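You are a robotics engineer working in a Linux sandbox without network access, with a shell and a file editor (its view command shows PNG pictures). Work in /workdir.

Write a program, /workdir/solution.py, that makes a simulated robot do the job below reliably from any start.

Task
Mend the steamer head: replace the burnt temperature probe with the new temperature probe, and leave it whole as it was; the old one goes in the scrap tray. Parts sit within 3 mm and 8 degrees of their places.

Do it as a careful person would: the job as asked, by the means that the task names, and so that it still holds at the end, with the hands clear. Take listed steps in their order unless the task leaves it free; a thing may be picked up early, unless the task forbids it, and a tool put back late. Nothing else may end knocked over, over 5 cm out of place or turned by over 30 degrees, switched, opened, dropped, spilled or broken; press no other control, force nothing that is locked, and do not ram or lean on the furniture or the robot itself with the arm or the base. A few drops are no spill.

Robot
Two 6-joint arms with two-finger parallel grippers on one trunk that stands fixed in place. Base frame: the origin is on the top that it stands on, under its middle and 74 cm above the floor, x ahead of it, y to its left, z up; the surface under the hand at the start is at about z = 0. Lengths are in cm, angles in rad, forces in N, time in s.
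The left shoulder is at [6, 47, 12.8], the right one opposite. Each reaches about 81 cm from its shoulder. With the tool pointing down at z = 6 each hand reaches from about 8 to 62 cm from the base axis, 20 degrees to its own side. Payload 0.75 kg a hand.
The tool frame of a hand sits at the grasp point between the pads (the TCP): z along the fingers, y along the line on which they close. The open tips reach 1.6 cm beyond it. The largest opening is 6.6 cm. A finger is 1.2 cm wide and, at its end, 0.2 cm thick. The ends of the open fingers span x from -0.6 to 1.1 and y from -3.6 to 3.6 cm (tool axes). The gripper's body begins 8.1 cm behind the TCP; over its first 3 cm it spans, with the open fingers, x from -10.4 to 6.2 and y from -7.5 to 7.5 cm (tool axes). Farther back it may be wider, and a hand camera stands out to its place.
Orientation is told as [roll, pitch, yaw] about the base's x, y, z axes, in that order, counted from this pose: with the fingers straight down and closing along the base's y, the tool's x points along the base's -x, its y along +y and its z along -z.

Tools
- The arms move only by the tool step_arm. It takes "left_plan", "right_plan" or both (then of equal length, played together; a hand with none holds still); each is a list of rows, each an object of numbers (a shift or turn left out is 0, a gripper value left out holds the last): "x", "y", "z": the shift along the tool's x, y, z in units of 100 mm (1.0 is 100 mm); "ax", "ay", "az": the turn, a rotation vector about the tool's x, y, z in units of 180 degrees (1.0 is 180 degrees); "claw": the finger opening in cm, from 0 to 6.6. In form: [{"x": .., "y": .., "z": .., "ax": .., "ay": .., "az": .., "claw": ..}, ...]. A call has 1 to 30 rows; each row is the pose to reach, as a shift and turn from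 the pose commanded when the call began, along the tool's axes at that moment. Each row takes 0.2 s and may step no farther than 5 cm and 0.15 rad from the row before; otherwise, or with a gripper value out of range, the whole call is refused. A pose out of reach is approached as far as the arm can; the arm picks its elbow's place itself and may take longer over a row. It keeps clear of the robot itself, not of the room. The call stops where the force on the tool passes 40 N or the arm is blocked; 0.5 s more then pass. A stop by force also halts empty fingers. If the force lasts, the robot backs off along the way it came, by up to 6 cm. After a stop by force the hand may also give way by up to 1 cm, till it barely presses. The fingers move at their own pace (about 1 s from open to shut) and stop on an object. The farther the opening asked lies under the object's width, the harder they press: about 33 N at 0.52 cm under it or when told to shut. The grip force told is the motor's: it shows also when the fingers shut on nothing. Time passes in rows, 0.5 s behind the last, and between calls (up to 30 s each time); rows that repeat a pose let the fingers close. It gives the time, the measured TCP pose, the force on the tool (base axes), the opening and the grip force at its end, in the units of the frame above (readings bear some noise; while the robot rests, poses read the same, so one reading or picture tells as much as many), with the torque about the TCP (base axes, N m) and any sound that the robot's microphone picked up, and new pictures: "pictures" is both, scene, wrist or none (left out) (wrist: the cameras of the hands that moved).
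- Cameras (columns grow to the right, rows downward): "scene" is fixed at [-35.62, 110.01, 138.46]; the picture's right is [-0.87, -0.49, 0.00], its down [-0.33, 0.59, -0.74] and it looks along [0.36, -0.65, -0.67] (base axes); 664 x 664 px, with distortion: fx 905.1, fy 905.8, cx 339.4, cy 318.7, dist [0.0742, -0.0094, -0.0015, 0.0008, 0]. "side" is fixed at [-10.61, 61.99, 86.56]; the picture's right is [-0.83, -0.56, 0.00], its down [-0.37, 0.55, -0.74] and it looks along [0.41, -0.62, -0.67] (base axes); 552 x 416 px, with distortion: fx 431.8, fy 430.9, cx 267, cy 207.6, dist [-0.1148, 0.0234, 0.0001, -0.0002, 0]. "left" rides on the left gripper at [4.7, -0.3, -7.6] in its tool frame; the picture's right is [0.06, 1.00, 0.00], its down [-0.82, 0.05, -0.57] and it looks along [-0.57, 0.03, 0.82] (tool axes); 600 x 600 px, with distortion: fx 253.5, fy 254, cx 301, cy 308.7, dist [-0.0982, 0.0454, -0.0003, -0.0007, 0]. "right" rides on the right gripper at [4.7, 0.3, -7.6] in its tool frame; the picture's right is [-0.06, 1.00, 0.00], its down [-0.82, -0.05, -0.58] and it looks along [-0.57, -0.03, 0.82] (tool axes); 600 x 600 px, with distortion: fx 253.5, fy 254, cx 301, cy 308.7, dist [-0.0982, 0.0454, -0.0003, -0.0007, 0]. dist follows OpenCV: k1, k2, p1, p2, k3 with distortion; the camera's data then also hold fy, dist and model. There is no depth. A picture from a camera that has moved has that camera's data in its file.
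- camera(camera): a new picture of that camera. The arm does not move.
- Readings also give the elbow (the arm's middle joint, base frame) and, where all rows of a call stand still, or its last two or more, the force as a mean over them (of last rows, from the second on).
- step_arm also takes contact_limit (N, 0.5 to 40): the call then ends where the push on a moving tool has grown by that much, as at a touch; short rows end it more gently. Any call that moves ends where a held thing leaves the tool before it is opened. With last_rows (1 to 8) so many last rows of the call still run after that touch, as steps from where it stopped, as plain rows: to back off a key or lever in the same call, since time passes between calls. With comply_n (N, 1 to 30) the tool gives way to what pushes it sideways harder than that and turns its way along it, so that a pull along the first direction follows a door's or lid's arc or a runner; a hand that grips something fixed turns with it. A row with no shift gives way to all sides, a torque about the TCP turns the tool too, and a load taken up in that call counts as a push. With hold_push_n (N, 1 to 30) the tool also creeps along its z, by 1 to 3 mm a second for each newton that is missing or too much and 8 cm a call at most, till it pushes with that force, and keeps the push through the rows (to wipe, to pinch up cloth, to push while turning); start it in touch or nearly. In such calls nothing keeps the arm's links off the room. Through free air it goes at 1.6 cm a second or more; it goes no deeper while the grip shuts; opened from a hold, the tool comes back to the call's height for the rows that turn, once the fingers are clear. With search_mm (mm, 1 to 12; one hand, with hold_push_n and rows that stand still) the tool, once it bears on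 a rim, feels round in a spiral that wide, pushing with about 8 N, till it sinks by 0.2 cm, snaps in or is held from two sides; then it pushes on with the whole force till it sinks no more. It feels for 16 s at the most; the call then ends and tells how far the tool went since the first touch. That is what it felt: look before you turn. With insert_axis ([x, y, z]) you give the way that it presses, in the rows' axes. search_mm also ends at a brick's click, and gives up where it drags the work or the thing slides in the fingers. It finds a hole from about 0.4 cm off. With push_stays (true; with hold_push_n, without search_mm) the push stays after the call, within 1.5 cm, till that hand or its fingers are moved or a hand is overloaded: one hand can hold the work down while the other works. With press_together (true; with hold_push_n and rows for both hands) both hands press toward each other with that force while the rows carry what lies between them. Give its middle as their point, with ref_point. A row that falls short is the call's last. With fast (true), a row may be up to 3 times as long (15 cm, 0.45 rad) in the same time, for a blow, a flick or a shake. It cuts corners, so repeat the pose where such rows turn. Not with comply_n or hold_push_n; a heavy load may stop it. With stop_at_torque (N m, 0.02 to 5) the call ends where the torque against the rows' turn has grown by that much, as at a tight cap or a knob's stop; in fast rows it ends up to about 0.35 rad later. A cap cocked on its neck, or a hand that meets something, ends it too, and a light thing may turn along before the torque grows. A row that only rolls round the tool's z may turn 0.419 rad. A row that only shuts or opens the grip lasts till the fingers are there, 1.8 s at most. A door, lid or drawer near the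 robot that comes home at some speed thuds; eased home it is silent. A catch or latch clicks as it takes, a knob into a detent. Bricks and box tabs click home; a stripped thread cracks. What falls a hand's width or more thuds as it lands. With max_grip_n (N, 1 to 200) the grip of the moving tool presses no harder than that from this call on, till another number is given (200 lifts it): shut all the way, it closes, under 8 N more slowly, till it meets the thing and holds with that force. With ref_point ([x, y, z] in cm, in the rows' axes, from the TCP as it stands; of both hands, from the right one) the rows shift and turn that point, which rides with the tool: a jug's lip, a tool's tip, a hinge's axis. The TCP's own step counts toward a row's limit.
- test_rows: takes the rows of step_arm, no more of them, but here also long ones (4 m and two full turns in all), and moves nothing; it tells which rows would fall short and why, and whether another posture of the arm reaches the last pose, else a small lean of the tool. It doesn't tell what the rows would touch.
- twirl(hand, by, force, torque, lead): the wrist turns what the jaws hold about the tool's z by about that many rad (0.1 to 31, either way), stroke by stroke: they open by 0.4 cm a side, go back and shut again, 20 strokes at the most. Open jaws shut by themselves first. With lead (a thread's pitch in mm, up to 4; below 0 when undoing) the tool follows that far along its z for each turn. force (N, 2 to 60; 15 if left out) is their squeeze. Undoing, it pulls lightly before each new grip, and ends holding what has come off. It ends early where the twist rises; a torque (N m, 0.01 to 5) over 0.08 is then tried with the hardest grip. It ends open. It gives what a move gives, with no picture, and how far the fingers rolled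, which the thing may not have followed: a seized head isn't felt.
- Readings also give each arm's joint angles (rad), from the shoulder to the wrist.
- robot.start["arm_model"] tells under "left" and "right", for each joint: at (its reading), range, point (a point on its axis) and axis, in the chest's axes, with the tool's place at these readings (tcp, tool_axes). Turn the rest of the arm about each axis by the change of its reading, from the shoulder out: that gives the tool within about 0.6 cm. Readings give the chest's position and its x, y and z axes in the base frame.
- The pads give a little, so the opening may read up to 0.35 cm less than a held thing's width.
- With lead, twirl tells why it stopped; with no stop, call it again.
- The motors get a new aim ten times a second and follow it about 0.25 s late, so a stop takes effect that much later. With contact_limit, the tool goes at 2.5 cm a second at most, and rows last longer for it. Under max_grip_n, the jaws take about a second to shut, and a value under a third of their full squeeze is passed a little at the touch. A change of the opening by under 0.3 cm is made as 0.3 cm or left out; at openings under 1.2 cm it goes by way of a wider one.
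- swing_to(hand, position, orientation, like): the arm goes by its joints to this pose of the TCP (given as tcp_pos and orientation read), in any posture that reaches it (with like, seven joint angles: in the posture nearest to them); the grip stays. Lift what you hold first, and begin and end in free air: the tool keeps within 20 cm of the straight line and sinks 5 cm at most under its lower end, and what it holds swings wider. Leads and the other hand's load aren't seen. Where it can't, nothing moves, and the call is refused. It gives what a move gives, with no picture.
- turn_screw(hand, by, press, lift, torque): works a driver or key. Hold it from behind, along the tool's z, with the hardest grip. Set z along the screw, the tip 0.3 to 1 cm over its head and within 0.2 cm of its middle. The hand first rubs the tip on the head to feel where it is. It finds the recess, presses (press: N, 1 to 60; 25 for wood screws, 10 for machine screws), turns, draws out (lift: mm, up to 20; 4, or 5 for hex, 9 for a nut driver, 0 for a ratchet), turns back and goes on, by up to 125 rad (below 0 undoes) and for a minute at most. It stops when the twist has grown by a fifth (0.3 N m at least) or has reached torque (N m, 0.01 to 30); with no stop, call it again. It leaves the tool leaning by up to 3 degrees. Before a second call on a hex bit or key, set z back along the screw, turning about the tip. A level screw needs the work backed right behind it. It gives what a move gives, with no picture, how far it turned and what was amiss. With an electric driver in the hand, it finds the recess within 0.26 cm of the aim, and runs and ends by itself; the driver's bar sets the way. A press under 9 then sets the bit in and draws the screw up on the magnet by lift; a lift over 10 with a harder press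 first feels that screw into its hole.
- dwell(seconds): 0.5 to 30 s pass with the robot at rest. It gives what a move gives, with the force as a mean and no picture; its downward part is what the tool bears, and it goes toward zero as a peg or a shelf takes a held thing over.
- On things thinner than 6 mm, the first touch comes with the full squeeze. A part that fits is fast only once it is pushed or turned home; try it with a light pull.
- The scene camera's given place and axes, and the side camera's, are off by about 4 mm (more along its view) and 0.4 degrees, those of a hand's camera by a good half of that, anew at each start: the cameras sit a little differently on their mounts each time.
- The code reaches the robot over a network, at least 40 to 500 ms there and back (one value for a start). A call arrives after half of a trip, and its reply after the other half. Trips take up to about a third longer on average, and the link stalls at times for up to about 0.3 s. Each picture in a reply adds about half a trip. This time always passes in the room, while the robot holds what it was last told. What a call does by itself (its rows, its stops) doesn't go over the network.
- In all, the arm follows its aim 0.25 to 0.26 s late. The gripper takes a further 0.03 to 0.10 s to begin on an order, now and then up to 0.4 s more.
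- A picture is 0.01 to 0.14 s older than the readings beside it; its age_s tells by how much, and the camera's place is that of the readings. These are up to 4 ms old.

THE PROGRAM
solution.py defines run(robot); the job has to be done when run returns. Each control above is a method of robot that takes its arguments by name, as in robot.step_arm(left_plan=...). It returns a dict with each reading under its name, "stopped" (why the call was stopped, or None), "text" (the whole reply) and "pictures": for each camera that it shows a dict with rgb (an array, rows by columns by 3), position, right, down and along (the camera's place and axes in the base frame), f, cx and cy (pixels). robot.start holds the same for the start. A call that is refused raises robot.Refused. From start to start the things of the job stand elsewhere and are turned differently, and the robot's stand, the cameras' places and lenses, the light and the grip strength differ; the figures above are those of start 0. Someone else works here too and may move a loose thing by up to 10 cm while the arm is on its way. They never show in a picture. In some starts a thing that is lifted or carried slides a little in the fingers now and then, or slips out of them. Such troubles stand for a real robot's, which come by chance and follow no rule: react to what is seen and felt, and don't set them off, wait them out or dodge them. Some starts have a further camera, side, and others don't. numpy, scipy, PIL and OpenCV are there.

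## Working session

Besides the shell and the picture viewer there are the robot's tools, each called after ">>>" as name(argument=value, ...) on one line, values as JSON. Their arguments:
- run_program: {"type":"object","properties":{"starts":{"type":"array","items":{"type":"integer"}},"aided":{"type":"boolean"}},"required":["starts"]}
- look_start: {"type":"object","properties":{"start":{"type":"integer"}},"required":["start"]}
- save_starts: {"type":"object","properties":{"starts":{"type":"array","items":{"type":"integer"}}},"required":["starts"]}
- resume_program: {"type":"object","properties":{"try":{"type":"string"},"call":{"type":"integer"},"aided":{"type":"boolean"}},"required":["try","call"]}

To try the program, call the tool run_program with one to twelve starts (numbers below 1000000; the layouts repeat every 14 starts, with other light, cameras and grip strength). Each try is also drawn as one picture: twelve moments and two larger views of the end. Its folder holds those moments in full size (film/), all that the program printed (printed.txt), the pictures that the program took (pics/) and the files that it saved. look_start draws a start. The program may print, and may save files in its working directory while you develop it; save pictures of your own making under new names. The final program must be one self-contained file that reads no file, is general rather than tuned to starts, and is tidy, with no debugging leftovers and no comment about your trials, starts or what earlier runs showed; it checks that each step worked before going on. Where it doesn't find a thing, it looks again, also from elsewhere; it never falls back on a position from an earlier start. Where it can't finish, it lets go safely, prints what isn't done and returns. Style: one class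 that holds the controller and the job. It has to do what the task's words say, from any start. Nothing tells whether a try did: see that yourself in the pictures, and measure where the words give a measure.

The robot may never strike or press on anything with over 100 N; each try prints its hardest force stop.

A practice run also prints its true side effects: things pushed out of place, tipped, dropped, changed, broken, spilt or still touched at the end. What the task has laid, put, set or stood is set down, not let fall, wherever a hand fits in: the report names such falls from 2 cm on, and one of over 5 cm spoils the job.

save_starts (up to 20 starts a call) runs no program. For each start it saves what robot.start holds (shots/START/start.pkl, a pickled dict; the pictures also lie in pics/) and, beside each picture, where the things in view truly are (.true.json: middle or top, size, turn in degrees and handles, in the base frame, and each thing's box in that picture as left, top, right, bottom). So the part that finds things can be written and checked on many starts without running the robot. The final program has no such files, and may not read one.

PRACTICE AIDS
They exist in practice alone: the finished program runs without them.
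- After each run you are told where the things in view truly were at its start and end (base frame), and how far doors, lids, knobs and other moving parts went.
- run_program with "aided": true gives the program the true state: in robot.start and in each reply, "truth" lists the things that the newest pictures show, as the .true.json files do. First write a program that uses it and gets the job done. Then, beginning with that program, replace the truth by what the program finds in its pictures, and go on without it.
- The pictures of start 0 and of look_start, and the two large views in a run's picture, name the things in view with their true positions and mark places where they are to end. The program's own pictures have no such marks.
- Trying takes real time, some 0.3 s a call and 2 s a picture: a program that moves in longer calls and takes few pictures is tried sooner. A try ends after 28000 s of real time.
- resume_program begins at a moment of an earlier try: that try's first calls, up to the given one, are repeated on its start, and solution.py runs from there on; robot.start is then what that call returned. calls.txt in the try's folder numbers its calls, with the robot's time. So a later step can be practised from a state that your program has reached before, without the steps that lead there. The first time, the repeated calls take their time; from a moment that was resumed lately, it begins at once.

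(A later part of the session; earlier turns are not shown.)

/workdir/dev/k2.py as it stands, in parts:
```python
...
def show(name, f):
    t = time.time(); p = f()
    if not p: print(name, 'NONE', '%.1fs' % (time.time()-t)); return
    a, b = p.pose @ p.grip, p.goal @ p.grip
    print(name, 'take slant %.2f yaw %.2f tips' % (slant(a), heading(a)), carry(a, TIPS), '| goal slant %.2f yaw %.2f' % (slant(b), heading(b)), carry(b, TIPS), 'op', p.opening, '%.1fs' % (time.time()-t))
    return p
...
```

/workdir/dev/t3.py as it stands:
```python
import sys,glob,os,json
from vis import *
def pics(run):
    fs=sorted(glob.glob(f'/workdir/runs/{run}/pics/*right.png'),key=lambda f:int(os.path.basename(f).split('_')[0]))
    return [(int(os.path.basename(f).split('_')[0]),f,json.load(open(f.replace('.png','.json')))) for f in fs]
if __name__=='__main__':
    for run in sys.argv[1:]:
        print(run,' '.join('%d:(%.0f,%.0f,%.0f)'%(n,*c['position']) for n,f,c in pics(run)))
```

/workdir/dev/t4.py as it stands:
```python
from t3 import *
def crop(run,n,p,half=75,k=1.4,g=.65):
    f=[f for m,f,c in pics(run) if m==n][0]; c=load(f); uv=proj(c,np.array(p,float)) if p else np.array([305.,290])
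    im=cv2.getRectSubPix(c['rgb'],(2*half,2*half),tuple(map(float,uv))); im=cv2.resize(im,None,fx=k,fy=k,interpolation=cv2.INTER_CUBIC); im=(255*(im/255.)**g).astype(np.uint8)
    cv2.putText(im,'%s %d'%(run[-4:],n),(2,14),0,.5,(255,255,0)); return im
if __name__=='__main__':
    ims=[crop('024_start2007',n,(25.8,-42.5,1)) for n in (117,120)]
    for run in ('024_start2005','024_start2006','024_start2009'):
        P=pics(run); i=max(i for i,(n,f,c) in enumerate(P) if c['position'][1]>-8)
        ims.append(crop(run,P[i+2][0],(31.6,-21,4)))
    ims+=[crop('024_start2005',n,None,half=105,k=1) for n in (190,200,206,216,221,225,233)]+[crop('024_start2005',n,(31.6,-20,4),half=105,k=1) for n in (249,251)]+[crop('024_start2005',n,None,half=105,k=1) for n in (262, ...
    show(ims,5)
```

View /tmp/m.png

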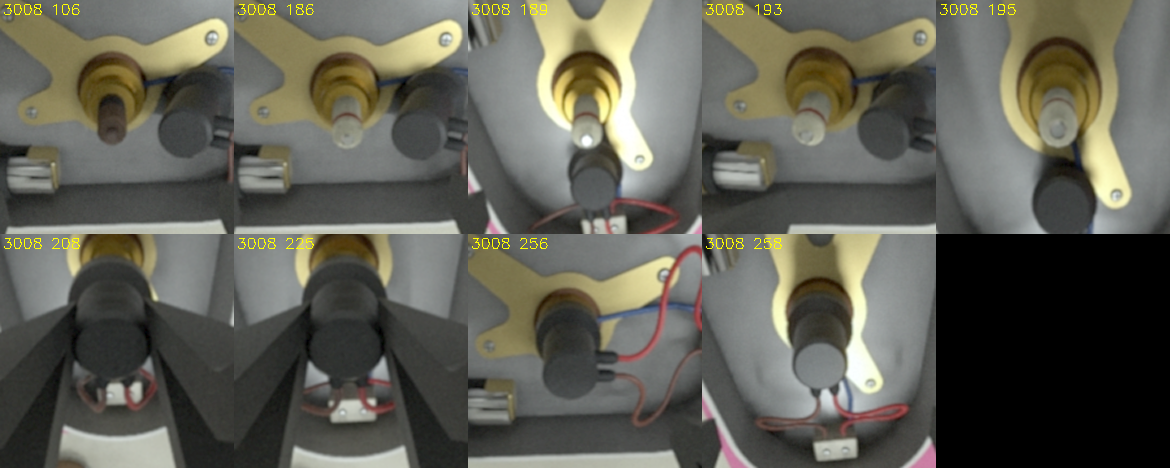

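>>> run_program(starts=[3012,3013,3014,3015,3016,3017,3018,3019,3020,3021,3022,3023])

```text
start 3012: the program ran to its end; ended at 415 s after 253 calls; force stops 0; side effects: none; picture: runs/032_start3012/film.png
truly, at the start (base frame, cm): new temperature probe middle [21.2, -1.0, 2.4], turned -83.0 degrees; head cover middle [31.6, -20.7, 6.7], turned -90.0 degrees; head scrap top [24.6, -41.6, 0.4], turned -83.0 degrees; machine base middle [35.1, 45.0, 2.3], turned -90.0 degrees; wiring chart middle [63.5, 45.0, 13.3], turned -90.0 degrees; red lead middle [36.9, 24.5, 0.3]; red plug middle [28.0, 26.6, 0.7], turned 90.0 degrees; red plug middle [28.0, 22.4, 0.7], turned 90.0 degrees; scrap tray middle [24.6, -41.6, 1.1], turned -83.0 degrees; steamer head leaflet middle [54.1, -29.1, 13.3], turned -102.0 degrees; green plug middle [28.0, 18.1, 0.7], turned 90.0 degrees; green lead middle [36.9, 16.0, 0.3]; green plug middle [28.0, 13.9, 0.7], turned 90.0 degrees
truly, at the end (base frame, cm): new temperature probe middle [31.6, -21.0, 3.8], turned -90.0 degrees; head cover middle [31.6, -20.7, 6.7], turned -90.0 degrees; burnt temperature probe middle [24.8, -41.4, 2.8], turned -99.0 degrees; head scrap top [24.7, -41.6, 0.4], turned -83.0 degrees; machine base middle [35.1, 45.0, 2.3], turned -90.0 degrees; wiring chart middle [63.5, 45.0, 13.3], turned -90.0 degrees; steamer head leaflet middle [54.1, -29.1, 13.3], turned -102.0 degrees; red lead middle [36.9, 24.5, 0.3]; red plug middle [28.0, 26.6, 0.7], turned 90.0 degrees; scrap tray middle [24.7, -41.6, 1.1], turned -83.0 degrees; red plug middle [28.0, 22.4, 0.7], turned 90.0 degrees; probe holder middle [38.2, 2.8, 1.2], turned -55.0 degrees; green plug middle [28.0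, 18.1, 0.7], turned 90.0 degrees; green lead middle [36.9, 16.0, 0.3]; green plug middle [28.0, 13.9, 0.7], turned 90.0 degrees
The head is mended.

start 3013: the program ran to its end; ended at 486 s after 257 calls; force stops 0; side effects: none; picture: runs/032_start3013/film.png
truly, at the start (base frame, cm): new temperature probe middle [25.8, 10.1, 2.4], turned -74.0 degrees; head cover middle [31.6, -20.7, 6.7], turned -90.0 degrees; head scrap top [23.5, -42.1, 0.4], turned -102.0 degrees; machine base middle [35.1, 45.0, 2.3], turned -90.0 degrees; wiring chart middle [63.5, 45.0, 13.3], turned -90.0 degrees; red lead middle [36.9, 24.6, 0.3]; red plug middle [28.0, 26.6, 0.7], turned 90.0 degrees; red plug middle [28.0, 22.4, 0.7], turned 90.0 degrees; scrap tray middle [23.5, -42.1, 1.1], turned -102.0 degrees; green plug middle [28.0, 18.1, 0.7], turned 90.0 degrees; green lead middle [36.9, 16.0, 0.3]; steamer head leaflet middle [58.1, -32.3, 13.3], turned -88.0 degrees; green plug middle [28.0, 13.9, 0.7], turned 90.0 degrees
truly, at the end (base frame, cm): new temperature probe middle [31.6, -20.9, 3.8], turned -83.0 degrees; head cover middle [31.6, -20.7, 6.7], turned -90.0 degrees; burnt temperature probe middle [23.7, -42.0, 2.8], turned -87.0 degrees; head scrap top [23.6, -42.1, 0.4], turned -102.0 degrees; machine base middle [35.1, 45.0, 2.3], turned -90.0 degrees; wiring chart middle [63.5, 45.0, 13.3], turned -90.0 degrees; red lead middle [36.9, 24.6, 0.3]; red plug middle [28.0, 26.6, 0.7], turned 90.0 degrees; probe holder middle [36.0, -0.5, 1.2], turned -124.0 degrees; steamer head leaflet middle [58.1, -32.3, 13.3], turned -88.0 degrees; scrap tray middle [23.6, -42.1, 1.1], turned -102.0 degrees; red plug middle [28.0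, 22.4, 0.7], turned 90.0 degrees; green plug middle [28.0, 18.1, 0.7], turned 90.0 degrees; green lead middle [36.9, 16.0, 0.3]; green plug middle [28.0, 13.9, 0.7], turned 90.0 degrees
The head is mended.

start 3014: the program ran to its end; ended at 461 s after 275 calls; force stops 0; side effects: none; picture: runs/032_start3014/film.png
truly, at the start (base frame, cm): new temperature probe middle [41.2, 6.6, 2.4], turned -79.0 degrees; head cover middle [31.6, -20.7, 6.7], turned -90.0 degrees; head scrap top [26.5, -44.4, 0.4], turned -53.0 degrees; machine base middle [35.1, 45.0, 2.3], turned -90.0 degrees; scrap tray middle [26.5, -44.4, 1.1], turned -53.0 degrees; wiring chart middle [63.5, 45.0, 13.3], turned -90.0 degrees; red lead middle [36.9, 24.5, 0.3]; red plug middle [28.0, 26.6, 0.7], turned 90.0 degrees; steamer head leaflet middle [56.7, -18.2, 13.3], turned -91.0 degrees; red plug middle [28.0, 22.4, 0.7], turned 90.0 degrees; green plug middle [28.0, 18.1, 0.7], turned 90.0 degrees; green lead middle [36.9, 16.0, 0.3]; green plug middle [28.0, 13.9, 0.7], turned 90.0 degrees
truly, at the end (base frame, cm): new temperature probe middle [31.6, -21.0, 3.8], turned -61.0 degrees; head cover middle [31.6, -20.7, 6.7], turned -90.0 degrees; burnt temperature probe middle [26.6, -44.2, 2.8], turned -91.0 degrees; head scrap top [26.5, -44.4, 0.4], turned -53.0 degrees; machine base middle [35.1, 45.0, 2.3], turned -90.0 degrees; steamer head leaflet middle [56.7, -18.2, 13.3], turned -91.0 degrees; wiring chart middle [63.5, 45.0, 13.3], turned -90.0 degrees; probe holder middle [31.1, 0.3, 1.2], turned -108.0 degrees; scrap tray middle [26.5, -44.4, 1.1], turned -53.0 degrees; red lead middle [36.9, 24.5, 0.3]; red plug middle [28.0, 26.6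, 0.7], turned 90.0 degrees; red plug middle [28.0, 22.4, 0.7], turned 90.0 degrees; green plug middle [28.0, 18.1, 0.7], turned 90.0 degrees; green lead middle [36.9, 16.0, 0.3]; green plug middle [28.0, 13.9, 0.7], turned 90.0 degrees
The head is mended.

start 3015: the program ran to its end; ended at 419 s after 251 calls; force stops 0; side effects: none; picture: runs/032_start3015/film.png
truly, at the start (base frame, cm): new temperature probe middle [18.4, 5.9, 2.4], turned 158.0 degrees; head cover middle [31.6, -20.7, 6.7], turned -90.0 degrees; head scrap top [25.8, -42.5, 0.4], turned -66.0 degrees; machine base middle [35.1, 45.0, 2.3], turned -90.0 degrees; scrap tray middle [25.8, -42.5, 1.1], turned -66.0 degrees; wiring chart middle [63.5, 45.0, 13.3], turned -90.0 degrees; red lead middle [36.9, 24.6, 0.3]; red plug middle [28.0, 26.6, 0.7], turned 90.0 degrees; steamer head leaflet middle [56.7, -18.4, 13.3], turned -96.0 degrees; red plug middle [28.0, 22.4, 0.7], turned 90.0 degrees; green plug middle [28.0, 18.1, 0.7], turned 90.0 degrees; green lead middle [36.9, 16.0, 0.3]; green plug middle [28.0, 13.9, 0.7], turned 90.0 degrees
truly, at the end (base frame, cm): new temperature probe middle [31.6, -21.0, 3.8], turned 154.0 degrees; head cover middle [31.6, -20.7, 6.7], turned -90.0 degrees; burnt temperature probe middle [26.0, -42.0, 2.8], turned -91.0 degrees; head scrap top [25.8, -42.5, 0.4], turned -66.0 degrees; machine base middle [35.1, 45.0, 2.3], turned -90.0 degrees; steamer head leaflet middle [56.7, -18.4, 13.3], turned -96.0 degrees; wiring chart middle [63.5, 45.0, 13.3], turned -90.0 degrees; probe holder middle [32.1, -0.6, 1.2], turned -80.0 degrees; scrap tray middle [25.8, -42.5, 1.1], turned -66.0 degrees; red lead middle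 [36.9, 24.6, 0.3]; red plug middle [28.0, 26.6, 0.7], turned 90.0 degrees; red plug middle [28.0, 22.4, 0.7], turned 90.0 degrees; green plug middle [28.0, 18.1, 0.7], turned 90.0 degrees; green lead middle [36.9, 16.0, 0.3]; green plug middle [28.0, 13.9, 0.7], turned 90.0 degrees
The head is mended.

start 3016: the program ran to its end; ended at 458 s after 263 calls; force stops 0; side effects: none; picture: runs/032_start3016/film.png
truly, at the start (base frame, cm): new temperature probe middle [42.5, -4.6, 2.4], turned 109.0 degrees; head cover middle [31.6, -20.7, 6.7], turned -90.0 degrees; head scrap top [25.5, -41.5, 0.4], turned -113.0 degrees; machine base middle [35.1, 45.0, 2.3], turned -90.0 degrees; steamer head leaflet middle [56.3, -25.3, 13.3], turned -91.0 degrees; wiring chart middle [63.5, 45.0, 13.3], turned -90.0 degrees; scrap tray middle [25.5, -41.5, 1.1], turned -113.0 degrees; red lead middle [36.9, 24.6, 0.3]; red plug middle [28.0, 26.6, 0.7], turned 90.0 degrees; red plug middle [28.0, 22.4, 0.7], turned 90.0 degrees; green plug middle [28.0, 18.1, 0.7], turned 90.0 degrees; green lead middle [36.9, 16.0, 0.3]; green plug middle [28.0, 13.9, 0.7], turned 90.0 degrees
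truly, at the end (base frame, cm): new temperature probe middle [31.6, -21.0, 3.8], turned 108.0 degrees; head cover middle [31.6, -20.7, 6.7], turned -90.0 degrees; burnt temperature probe middle [25.7, -41.2, 2.8], turned -84.0 degrees; head scrap top [25.5, -41.5, 0.4], turned -113.0 degrees; machine base middle [35.1, 45.0, 2.3], turned -90.0 degrees; steamer head leaflet middle [56.3, -25.3, 13.3], turned -91.0 degrees; wiring chart middle [63.5, 45.0, 13.3], turned -90.0 degrees; scrap tray middle [25.5, -41.5, 1.1], turned -113.0 degrees; probe holder middle [29.7, 3.6, 1.2], turned -55.0 degrees; red lead middle [36.9, 24.6, 0.3]; red plug middle [28.0, 26.6, 0.7], turned 90.0 degrees; red plug middle [28.0, 22.4, 0.7], turned 90.0 degrees; green plug middle [28.0, 18.1, 0.7], turned 90.0 degrees; green lead middle [36.9, 16.0, 0.3]; green plug middle [28.0, 13.9, 0.7], turned 90.0 degrees
The head is mended.

start 3017: the program ran to its end; ended at 433 s after 253 calls; force stops 0; side effects: none; picture: runs/032_start3017/film.png
truly, at the start (base frame, cm): new temperature probe middle [32.3, 5.7, 2.4], turned -87.0 degrees; head cover middle [31.6, -20.7, 6.7], turned -90.0 degrees; head scrap top [26.6, -45.1, 0.4], turned -85.0 degrees; machine base middle [35.1, 45.0, 2.3], turned -90.0 degrees; scrap tray middle [26.6, -45.1, 1.1], turned -85.0 degrees; wiring chart middle [63.5, 45.0, 13.3], turned -90.0 degrees; red lead middle [36.9, 24.6, 0.3]; red plug middle [28.0, 26.6, 0.7], turned 90.0 degrees; red plug middle [28.0, 22.4, 0.7], turned 90.0 degrees; green plug middle [28.0, 18.1, 0.7], turned 90.0 degrees; green lead middle [36.9, 16.0, 0.3]; green plug middle [28.0, 13.9, 0.7], turned 90.0 degrees
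truly, at the end (base frame, cm): new temperature probe middle [31.6, -20.9, 3.8], turned -88.0 degrees; head cover middle [31.6, -20.7, 6.7], turned -90.0 degrees; burnt temperature probe middle [26.8, -45.1, 2.8], turned -88.0 degrees; head scrap top [26.7, -45.0, 0.4], turned -85.0 degrees; machine base middle [35.1, 45.0, 2.3], turned -90.0 degrees; wiring chart middle [63.5, 45.0, 13.3], turned -90.0 degrees; probe holder middle [22.4, -3.2, 1.2], turned -71.0 degrees; steamer head leaflet middle [58.6, -9.2, 13.3], turned -79.0 degrees; scrap tray middle [26.7, -45.0, 1.1], turned -85.0 degrees; red lead middle [36.9, 24.6, 0.3]; red plug middle [28.0, 26.6, 0.7], turned 90.0 degrees; red plug middle [28.0, 22.4, 0.7], turned 90.0 degrees; green plug middle [28.0, 18.1, 0.7], turned 90.0 degrees; green lead middle [36.9, 16.0, 0.3]; green plug middle [28.0, 13.9, 0.7], turned 90.0 degrees
The head is mended.

start 3018: the program ran to its end; ended at 482 s after 257 calls; force stops 0; side effects: none; picture: runs/032_start3018/film.png
truly, at the start (base frame, cm): new temperature probe middle [26.1, 7.0, 2.4], turned 12.0 degrees; head cover middle [31.6, -20.7, 6.7], turned -90.0 degrees; head scrap top [24.9, -42.8, 0.4], turned -104.0 degrees; machine base middle [35.1, 45.0, 2.3], turned -90.0 degrees; wiring chart middle [63.5, 45.0, 13.3], turned -90.0 degrees; red lead middle [36.9, 24.6, 0.3]; red plug middle [28.0, 26.6, 0.7], turned 90.0 degrees; scrap tray middle [24.9, -42.8, 1.1], turned -104.0 degrees; red plug middle [28.0, 22.4, 0.7], turned 90.0 degrees; green plug middle [28.0, 18.1, 0.7], turned 90.0 degrees; green lead middle [36.9, 16.0, 0.3]; steamer head leaflet middle [55.1, -26.0, 13.3], turned -87.0 degrees; green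 plug middle [28.0, 13.9, 0.7], turned 90.0 degrees
truly, at the end (base frame, cm): head cover middle [31.6, -20.7, 6.7], turned -90.0 degrees; burnt temperature probe middle [25.1, -42.5, 2.8], turned -100.0 degrees; head scrap top [24.9, -42.8, 0.4], turned -104.0 degrees; machine base middle [35.1, 45.0, 2.3], turned -90.0 degrees; wiring chart middle [63.5, 45.0, 13.3], turned -90.0 degrees; steamer head leaflet middle [55.1, -26.0, 13.3], turned -87.0 degrees; red lead middle [36.9, 24.6, 0.3]; red plug middle [28.0, 26.6, 0.7], turned 90.0 degrees; probe holder middle [27.1, -0.8, 1.2], turned -103.0 degrees; scrap tray middle [24.9, -42.8, 1.1], turned -104.0 degrees; red plug middle [28.0, 22.4, 0.7], turned 90.0 degrees; green plug middle [28.0, 18.1, 0.7], turned 90.0 degrees; green lead middle [36.9, 16.0, 0.3]; green plug middle [28.0, 13.9, 0.7], turned 90.0 degrees
The head is mended.

start 3019: the program ran to its end; ended at 440 s after 268 calls; force stops 0; side effects: none; picture: runs/032_start3019/film.png
truly, at the start (base frame, cm): new temperature probe middle [35.3, -2.1, 2.4], turned 122.0 degrees; head cover middle [31.6, -20.7, 6.7], turned -90.0 degrees; head scrap top [23.7, -44.5, 0.4], turned -113.0 degrees; machine base middle [35.1, 45.0, 2.3], turned -90.0 degrees; scrap tray middle [23.7, -44.5, 1.1], turned -113.0 degrees; wiring chart middle [63.5, 45.0, 13.3], turned -90.0 degrees; red lead middle [36.9, 24.5, 0.3]; red plug middle [28.0, 26.6, 0.7], turned 90.0 degrees; steamer head leaflet middle [56.4, -22.7, 13.3], turned -104.0 degrees; red plug middle [28.0, 22.4, 0.7], turned 90.0 degrees; green plug middle [28.0, 18.1, 0.7], turned 90.0 degrees; green lead middle [36.9, 16.0, 0.3]
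truly, at the end (base frame, cm): new temperature probe middle [31.6, -21.0, 3.8], turned 118.0 degrees; head cover middle [31.6, -20.7, 6.7], turned -90.0 degrees; burnt temperature probe middle [24.0, -44.2, 2.8], turned -76.0 degrees; head scrap top [23.9, -44.4, 0.4], turned -113.0 degrees; machine base middle [35.1, 45.0, 2.3], turned -90.0 degrees; steamer head leaflet middle [56.4, -22.7, 13.3], turned -104.0 degrees; wiring chart middle [63.5, 45.0, 13.3], turned -90.0 degrees; probe holder middle [26.5, 1.3, 1.2], turned -67.0 degrees; scrap tray middle [23.9, -44.4, 1.1], turned -113.0 degrees; red lead middle [36.9, 24.5, 0.3]; red plug middle [28.0, 26.6, 0.7], turned 90.0 degrees; red plug middle [28.0, 22.4, 0.7], turned 90.0 degrees; green plug middle [28.0, 18.1, 0.7], turned 90.0 degrees; green lead middle [36.9, 16.0, 0.3]; green plug middle [28.0, 13.9, 0.7], turned 90.0 degrees
On the way to take off the cover: a part slipped out of the fingers.
The head is mended.

start 3020: the program ran to its end; ended at 423 s after 253 calls; force stops 0; side effects: none; picture: runs/032_start3020/film.png
truly, at the start (base frame, cm): new temperature probe middle [37.4, 0.1, 2.4], turned 154.0 degrees; head cover middle [31.6, -20.7, 6.7], turned -90.0 degrees; head scrap top [23.3, -44.0, 0.4], turned -100.0 degrees; machine base middle [35.1, 45.0, 2.3], turned -90.0 degrees; scrap tray middle [23.3, -44.0, 1.1], turned -100.0 degrees; wiring chart middle [63.5, 45.0, 13.3], turned -90.0 degrees; red lead middle [36.9, 24.6, 0.3]; red plug middle [28.0, 26.6, 0.7], turned 90.0 degrees; steamer head leaflet middle [56.7, -14.5, 13.3], turned -82.0 degrees; red plug middle [28.0, 22.4, 0.7], turned 90.0 degrees; green plug middle [28.0, 18.1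, 0.7], turned 90.0 degrees; green lead middle [36.9, 16.0, 0.3]; green plug middle [28.0, 13.9, 0.7], turned 90.0 degrees
truly, at the end (base frame, cm): new temperature probe middle [31.6, -21.0, 3.8], turned 151.0 degrees; head cover middle [31.6, -20.7, 6.7], turned -90.0 degrees; burnt temperature probe middle [23.3, -43.7, 2.8], turned -94.0 degrees; head scrap top [23.3, -44.0, 0.4], turned -100.0 degrees; machine base middle [35.1, 45.0, 2.3], turned -90.0 degrees; steamer head leaflet middle [56.7, -14.5, 13.3], turned -82.0 degrees; wiring chart middle [63.5, 45.0, 13.3], turned -90.0 degrees; scrap tray middle [23.3, -44.0, 1.1], turned -100.0 degrees; probe holder middle [22.8, 3.3, 1.2], turned -66.0 degrees; red lead middle [36.9, 24.6, 0.3]; red plug middle [28.0, 26.6, 0.7], turned 90.0 degrees; red plug middle [28.0, 22.4, 0.7], turned 90.0 degrees; green plug middle [28.0, 18.1, 0.7], turned 90.0 degrees; green lead middle [36.9, 16.0, 0.3]; green plug middle [28.0, 13.9, 0.7], turned 90.0 degrees
The head is mended.

start 3021: the program ran to its end; ended at 422 s after 251 calls; force stops 0; side effects: none; picture: runs/032_start3021/film.png
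truly, at the start (base frame, cm): new temperature probe middle [27.1, -2.0, 2.4], turned -112.0 degrees; head cover middle [31.6, -20.7, 6.7], turned -90.0 degrees; head scrap top [25.2, -42.8, 0.4], turned -78.0 degrees; machine base middle [35.1, 45.0, 2.3], turned -90.0 degrees; scrap tray middle [25.2, -42.8, 1.1], turned -78.0 degrees; wiring chart middle [63.5, 45.0, 13.3], turned -90.0 degrees; red lead middle [36.9, 24.5, 0.3]; red plug middle [28.0, 26.6, 0.7], turned 90.0 degrees; red plug middle [28.0, 22.4, 0.7], turned 90.0 degrees; green plug middle [28.0, 18.1, 0.7], turned 90.0 degrees; green lead middle [36.9, 16.0, 0.3]; steamer head leaflet middle [58.7, -12.2, 13.3], turned -101.0 degrees; green plug middle [28.0, 13.9, 0.7], turned 90.0 degrees
truly, at the end (base frame, cm): new temperature probe middle [31.6, -21.0, 3.8], turned -105.0 degrees; head cover middle [31.6, -20.7, 6.7], turned -90.0 degrees; burnt temperature probe middle [25.4, -42.7, 2.8], turned -96.0 degrees; head scrap top [25.2, -42.8, 0.4], turned -78.0 degrees; machine base middle [35.1, 45.0, 2.3], turned -90.0 degrees; wiring chart middle [63.5, 45.0, 13.3], turned -90.0 degrees; steamer head leaflet middle [58.7, -12.2, 13.3], turned -101.0 degrees; probe holder middle [35.0, 0.9, 1.2], turned -124.0 degrees; scrap tray middle [25.2, -42.8, 1.1], turned -78.0 degrees; red lead middle [36.9, 24.5, 0.3]; red plug middle [28.0, 26.6, 0.7], turned 90.0 degrees; red plug middle [28.0, 22.4, 0.7], turned 90.0 degrees; green plug middle [28.0, 18.1, 0.7], turned 90.0 degrees; green lead middle [36.9, 16.0, 0.3]; green plug middle [28.0, 13.9, 0.7], turned 90.0 degrees
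The head is mended.

start 3022: the program ran to its end; ended at 441 s after 261 calls; force stops 0; side effects: none; picture: runs/032_start3022/film.png
truly, at the start (base frame, cm): new temperature probe middle [26.8, 8.5, 2.4], turned -172.0 degrees; head cover middle [31.6, -20.7, 6.7], turned -90.0 degrees; head scrap top [32.9, -46.4, 0.4], turned -50.0 degrees; machine base middle [35.1, 45.0, 2.3], turned -90.0 degrees; scrap tray middle [32.9, -46.4, 1.1], turned -50.0 degrees; wiring chart middle [63.5, 45.0, 13.3], turned -90.0 degrees; red lead middle [36.9, 24.6, 0.3]; red plug middle [28.0, 26.6, 0.7], turned 90.0 degrees; red plug middle [28.0, 22.4, 0.7], turned 90.0 degrees; green plug middle [28.0, 18.1, 0.7], turned 90.0 degrees; green lead middle [36.9, 16.0, 0.3]
truly, at the end (base frame, cm): new temperature probe middle [31.6, -20.9, 3.8], turned -179.0 degrees; head cover middle [31.6, -20.7, 6.7], turned -90.0 degrees; burnt temperature probe middle [33.0, -46.1, 2.8], turned -90.0 degrees; head scrap top [32.9, -46.4, 0.4], turned -50.0 degrees; machine base middle [35.1, 45.0, 2.3], turned -90.0 degrees; probe holder middle [37.0, -1.9, 1.2], turned -77.0 degrees; wiring chart middle [63.5, 45.0, 13.3], turned -90.0 degrees; steamer head leaflet middle [59.1, -9.3, 13.3], turned -85.0 degrees; scrap tray middle [32.9, -46.4, 1.1], turned -50.0 degrees; red lead middle [36.9, 24.6, 0.3]; red plug middle [28.0, 26.6, 0.7], turned 90.0 degrees; red plug middle [28.0, 22.4, 0.7], turned 90.0 degrees; green plug middle [28.0, 18.1, 0.7], turned 90.0 degrees; green plug middle [28.0, 13.9, 0.7], turned 90.0 degrees; green lead middle [36.9, 16.0, 0.3]
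The head is mended.

start 3023: the program ran to its end; ended at 435 s after 281 calls; force stops 0; side effects: none; picture: runs/032_start3023/film.png
truly, at the start (base frame, cm): new temperature probe middle [35.2, 2.3, 2.4], turned 27.0 degrees; head cover middle [31.6, -20.7, 6.7], turned -90.0 degrees; head scrap top [22.3, -42.5, 0.4], turned -70.0 degrees; machine base middle [35.1, 45.0, 2.3], turned -90.0 degrees; scrap tray middle [22.3, -42.5, 1.1], turned -70.0 degrees; wiring chart middle [63.5, 45.0, 13.3], turned -90.0 degrees; red lead middle [36.9, 24.5, 0.3]; red plug middle [28.0, 26.6, 0.7], turned 90.0 degrees; steamer head leaflet middle [56.4, -14.8, 13.3], turned -92.0 degrees; red plug middle [28.0, 22.4, 0.7], turned 90.0 degrees; green plug middle [28.0, 18.1, 0.7], turned 90.0 degrees; green lead middle [36.9, 16.0, 0.3]
truly, at the end (base frame, cm): head cover middle [31.6, -20.7, 6.7], turned -90.0 degrees; burnt temperature probe middle [22.4, -42.3, 2.8], turned -84.0 degrees; head scrap top [22.4, -42.5, 0.4], turned -70.0 degrees; machine base middle [35.1, 45.0, 2.3], turned -90.0 degrees; steamer head leaflet middle [56.4, -14.8, 13.3], turned -92.0 degrees; wiring chart middle [63.5, 45.0, 13.3], turned -90.0 degrees; scrap tray middle [22.4, -42.5, 1.1], turned -70.0 degrees; probe holder middle [29.6, 3.5, 1.2], turned -103.0 degrees; red lead middle [36.9, 24.5, 0.3]; red plug middle [28.0, 26.6, 0.7], turned 90.0 degrees; red plug middle [28.0, 22.4, 0.7], turned 90.0 degrees; green plug middle [28.0, 18.1, 0.7], turned 90.0 degrees; green lead middle [36.9, 16.0, 0.3]; green plug middle [28.0, 13.9, 0.7], turned 90.0 degrees
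The head is mended.
```

```bash
cd /workdir; cd dev && timeout 500 python3 t5.py 032; python3 t3.py 032_start3018 032_start3023 032_start3019; python3 - <<'E'
from t4 import *
ims=[]
for r in ('032_start3018','032_start3023'):
    P=pics(r); i=max(i for i,(n,f,c) in enumerate(P) if c['position'][1]>-10)
    ims+=[crop(r,P[k][0],(31.6,-21,4),half=90,k=1.1) for k in (i+2,i+3,i+5)]+[crop(r,P[i+8][0],None,half=90,k=1.1)]+[crop(r,P[k][0],(31.6,-20.5,4),half=90,k=1.1) for k in (i+9,i+10)]
show(ims,6)
E
```

```text
t3012 cap@244 off 0.06 (z -0.06) tilt 0.5 spin -0.2 share 0.71/0.83
t3013 cap@250 off 0.08 (z -0.08) tilt 0.3 spin -0.4 share 0.75/0.87
t3014 cap@269 off 0.06 (z -0.06) tilt 0.4 spin -0.4 share 0.74/0.88
t3015 cap@243 off 0.06 (z -0.06) tilt 0.4 spin -1.2 share 0.79/0.83
t3016 cap@259 off 0.07 (z -0.07) tilt 0.5 spin -1.0 share 0.77/0.84
t3017 cap@248 off 0.06 (z -0.06) tilt 0.4 spin -0.5 share 0.77/0.88
t3018 cap@253 off 0.07 (z -0.07) tilt 0.5 spin -0.1 share 0.75/0.87
t3019 cap@261 off 0.07 (z -0.06) tilt 0.4 spin -0.2 share 0.74/0.85
t3020 cap@245 off 0.07 (z -0.07) tilt 0.5 spin +0.0 share 0.78/0.86
t3021 cap@244 off 0.06 (z -0.06) tilt 0.6 spin -0.5 share 0.70/0.88
t3022 cap@257 off 0.07 (z -0.07) tilt 0.5 spin -0.3 share 0.76/0.84
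t3023 cap@271 off 0.07 (z -0.07) tilt 0.5 spin -0.7 share 0.74/0.87
032_start3018 0:(26,-43,41) 3:(26,-25,29) 6:(26,-25,29) 9:(26,-25,29) 10:(26,-25,29) 12:(25,-27,27) 15:(26,-14,27) 18:(22,-23,28) 21:(31,-26,20) 44:(10,-22,17) 46:(15,-25,17) 52:(25,-21,18) 55:(31,-27,18) 59:(31,-26,17) 81:(25,-19,17) 83:(31,-24,17) 88:(21,-41,23) 90:(20,-48,22) 94:(25,-21,17) 96:(31,-27,17) 100:(32,-25,16) 110:(25,-47,18) 122:(20,-39,22) 124:(21,-48,22) 128:(21,4,17) 130:(26,0,17) 133:(26,-1,13) 149:(31,-28,15) 182:(25,-22,17) 185:(31,-27,17) 189:(26,-18,17) 191:(31,-24,17) 195:(31,-26,14) 203:(31,-25,19) 219:(31,-25,17) 251:(25,-21,18) 253:(31,-27,18) 257:(10,-22,17) 260:(15,-25,17) 263:(15,-23,15) 270:(31,-26,19) 293:(25,-21,21) 295:(31,-28,22)
032_start3023 0:(28,-38,38) 3:(26,-25,29) 6:(26,-25,29) 8:(26,-25,29) 9:(26,-25,29) 12:(26,-27,27) 14:(26,-13,27) 17:(23,-22,28) 20:(31,-25,20) 45:(9,-22,17) 48:(14,-25,17) 53:(25,-21,18) 56:(31,-27,18) 60:(31,-25,17) 85:(25,-19,17) 87:(31,-24,17) 91:(35,-18,19) 94:(22,-18,19) 96:(35,-6,19) 100:(22,-6,19) 104:(35,-43,29) 106:(18,-40,23) 109:(20,-46,23) 112:(25,-21,17) 115:(31,-27,17) 118:(31,-25,16) 127:(22,-47,18) 137:(18,-41,23) 140:(20,-46,23) 144:(29,1,16) 146:(35,-4,17) 150:(34,-5,13) 165:(31,-28,15) 197:(25,-21,17) 199:(31,-27,17) 203:(25,-18,17) 206:(31,-24,17) 209:(31,-26,14) 218:(31,-25,19) 237:(31,-25,17) 269:(25,-21,18) 271:(31,-27,18) 276:(9,-22,17) 278:(15,-25,17) 281:(15,-23,15) 290:(31,-25,18) 316:(25,-21,21) 318:(31,-27,21)
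032_start3019 0:(23,-40,37) 3:(26,-25,29) 6:(26,-25,29) 8:(26,-25,29) 9:(26,-25,29) 12:(26,-25,27) 14:(26,-11,27) 17:(23,-21,28) 20:(31,-25,20) 40:(9,-22,18) 42:(14,-25,18) 48:(25,-21,18) 51:(30,-27,18) 56:(31,-25,17) 79:(24,-18,17) 81:(30,-24,17) 85:(35,-18,20) 88:(22,-17,20) 90:(35,-6,20) 92:(22,-5,19) 96:(35,-42,28) 99:(27,-43,28) 101:(20,-42,23) 104:(20,-47,23) 108:(25,-21,18) 110:(30,-27,17) 114:(30,-25,16) 124:(23,-49,18) 136:(20,-42,23) 138:(20,-47,23) 142:(28,-3,17) 144:(34,-8,17) 149:(35,-9,13) 160:(31,-28,15) 189:(25,-21,17) 192:(30,-27,17) 196:(25,-18,17) 198:(30,-24,17) 203:(31,-26,13) 214:(30,-25,19) 229:(31,-25,17) 259:(25,-21,18) 261:(30,-27,18) 265:(9,-22,17) 267:(15,-25,17) 271:(15,-23,15) 279:(30,-25,18) 303:(25,-21,22) 305:(30,-27,21)
```

View /tmp/m.png

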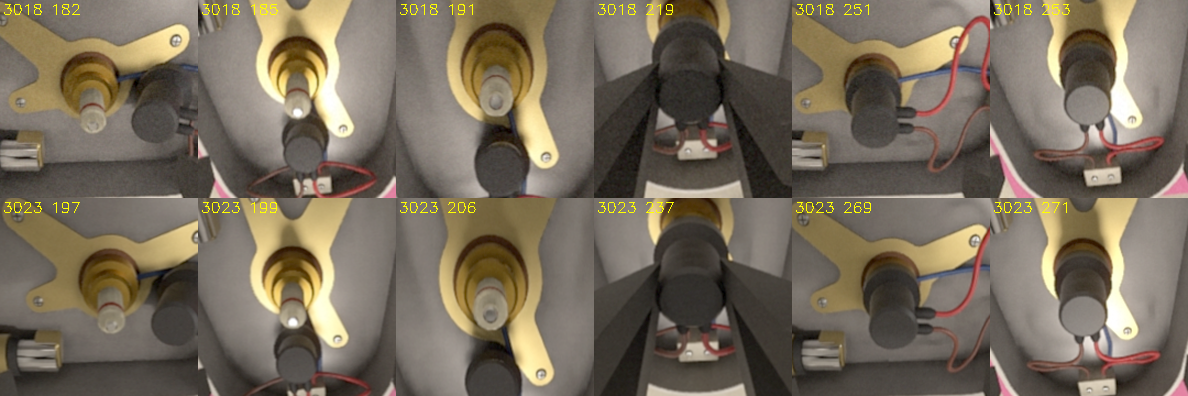

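View /workdir/runs/032_start3019/film.png

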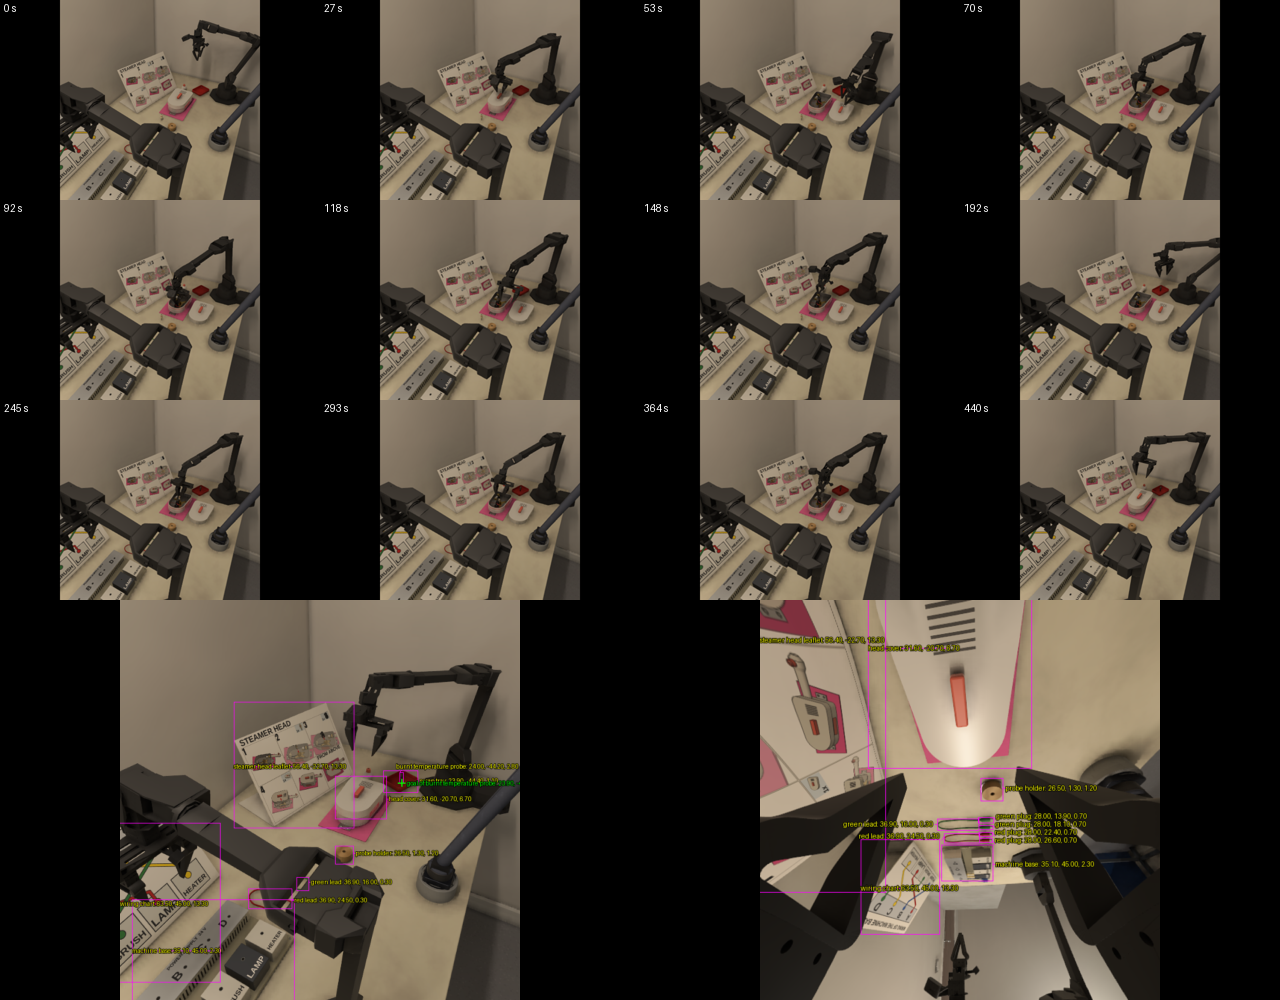

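```bash
cd /workdir && for d in runs/031_* runs/032_*; do cmp -s solution.py $d/solution.py || echo DIFFERS $d; done; echo checked; cat runs/03[12]_*/printed.txt | sort | uniq -c; cd dev; python3 t3.py 031_start3007 | tr ' ' '\n' | tail -14 | tr '\n' ' '
```

```text
checked
      1 On the way to press on the cover: the head cover is not where it was.
      1 On the way to take off the cover: a part slipped out of the fingers.
     24 The head is mended.
222:(32,-25,17) 257:(25,-22,18) 259:(31,-27,18) 263:(10,-23,17) 265:(15,-25,17) 269:(15,-23,15) 274:(10,-22,17) 276:(15,-25,17) 281:(9,-14,17) 283:(14,-16,17) 286:(14,-14,15) 297:(32,-25,19) 320:(25,-22,22) 322:(31,-28,21) 
```

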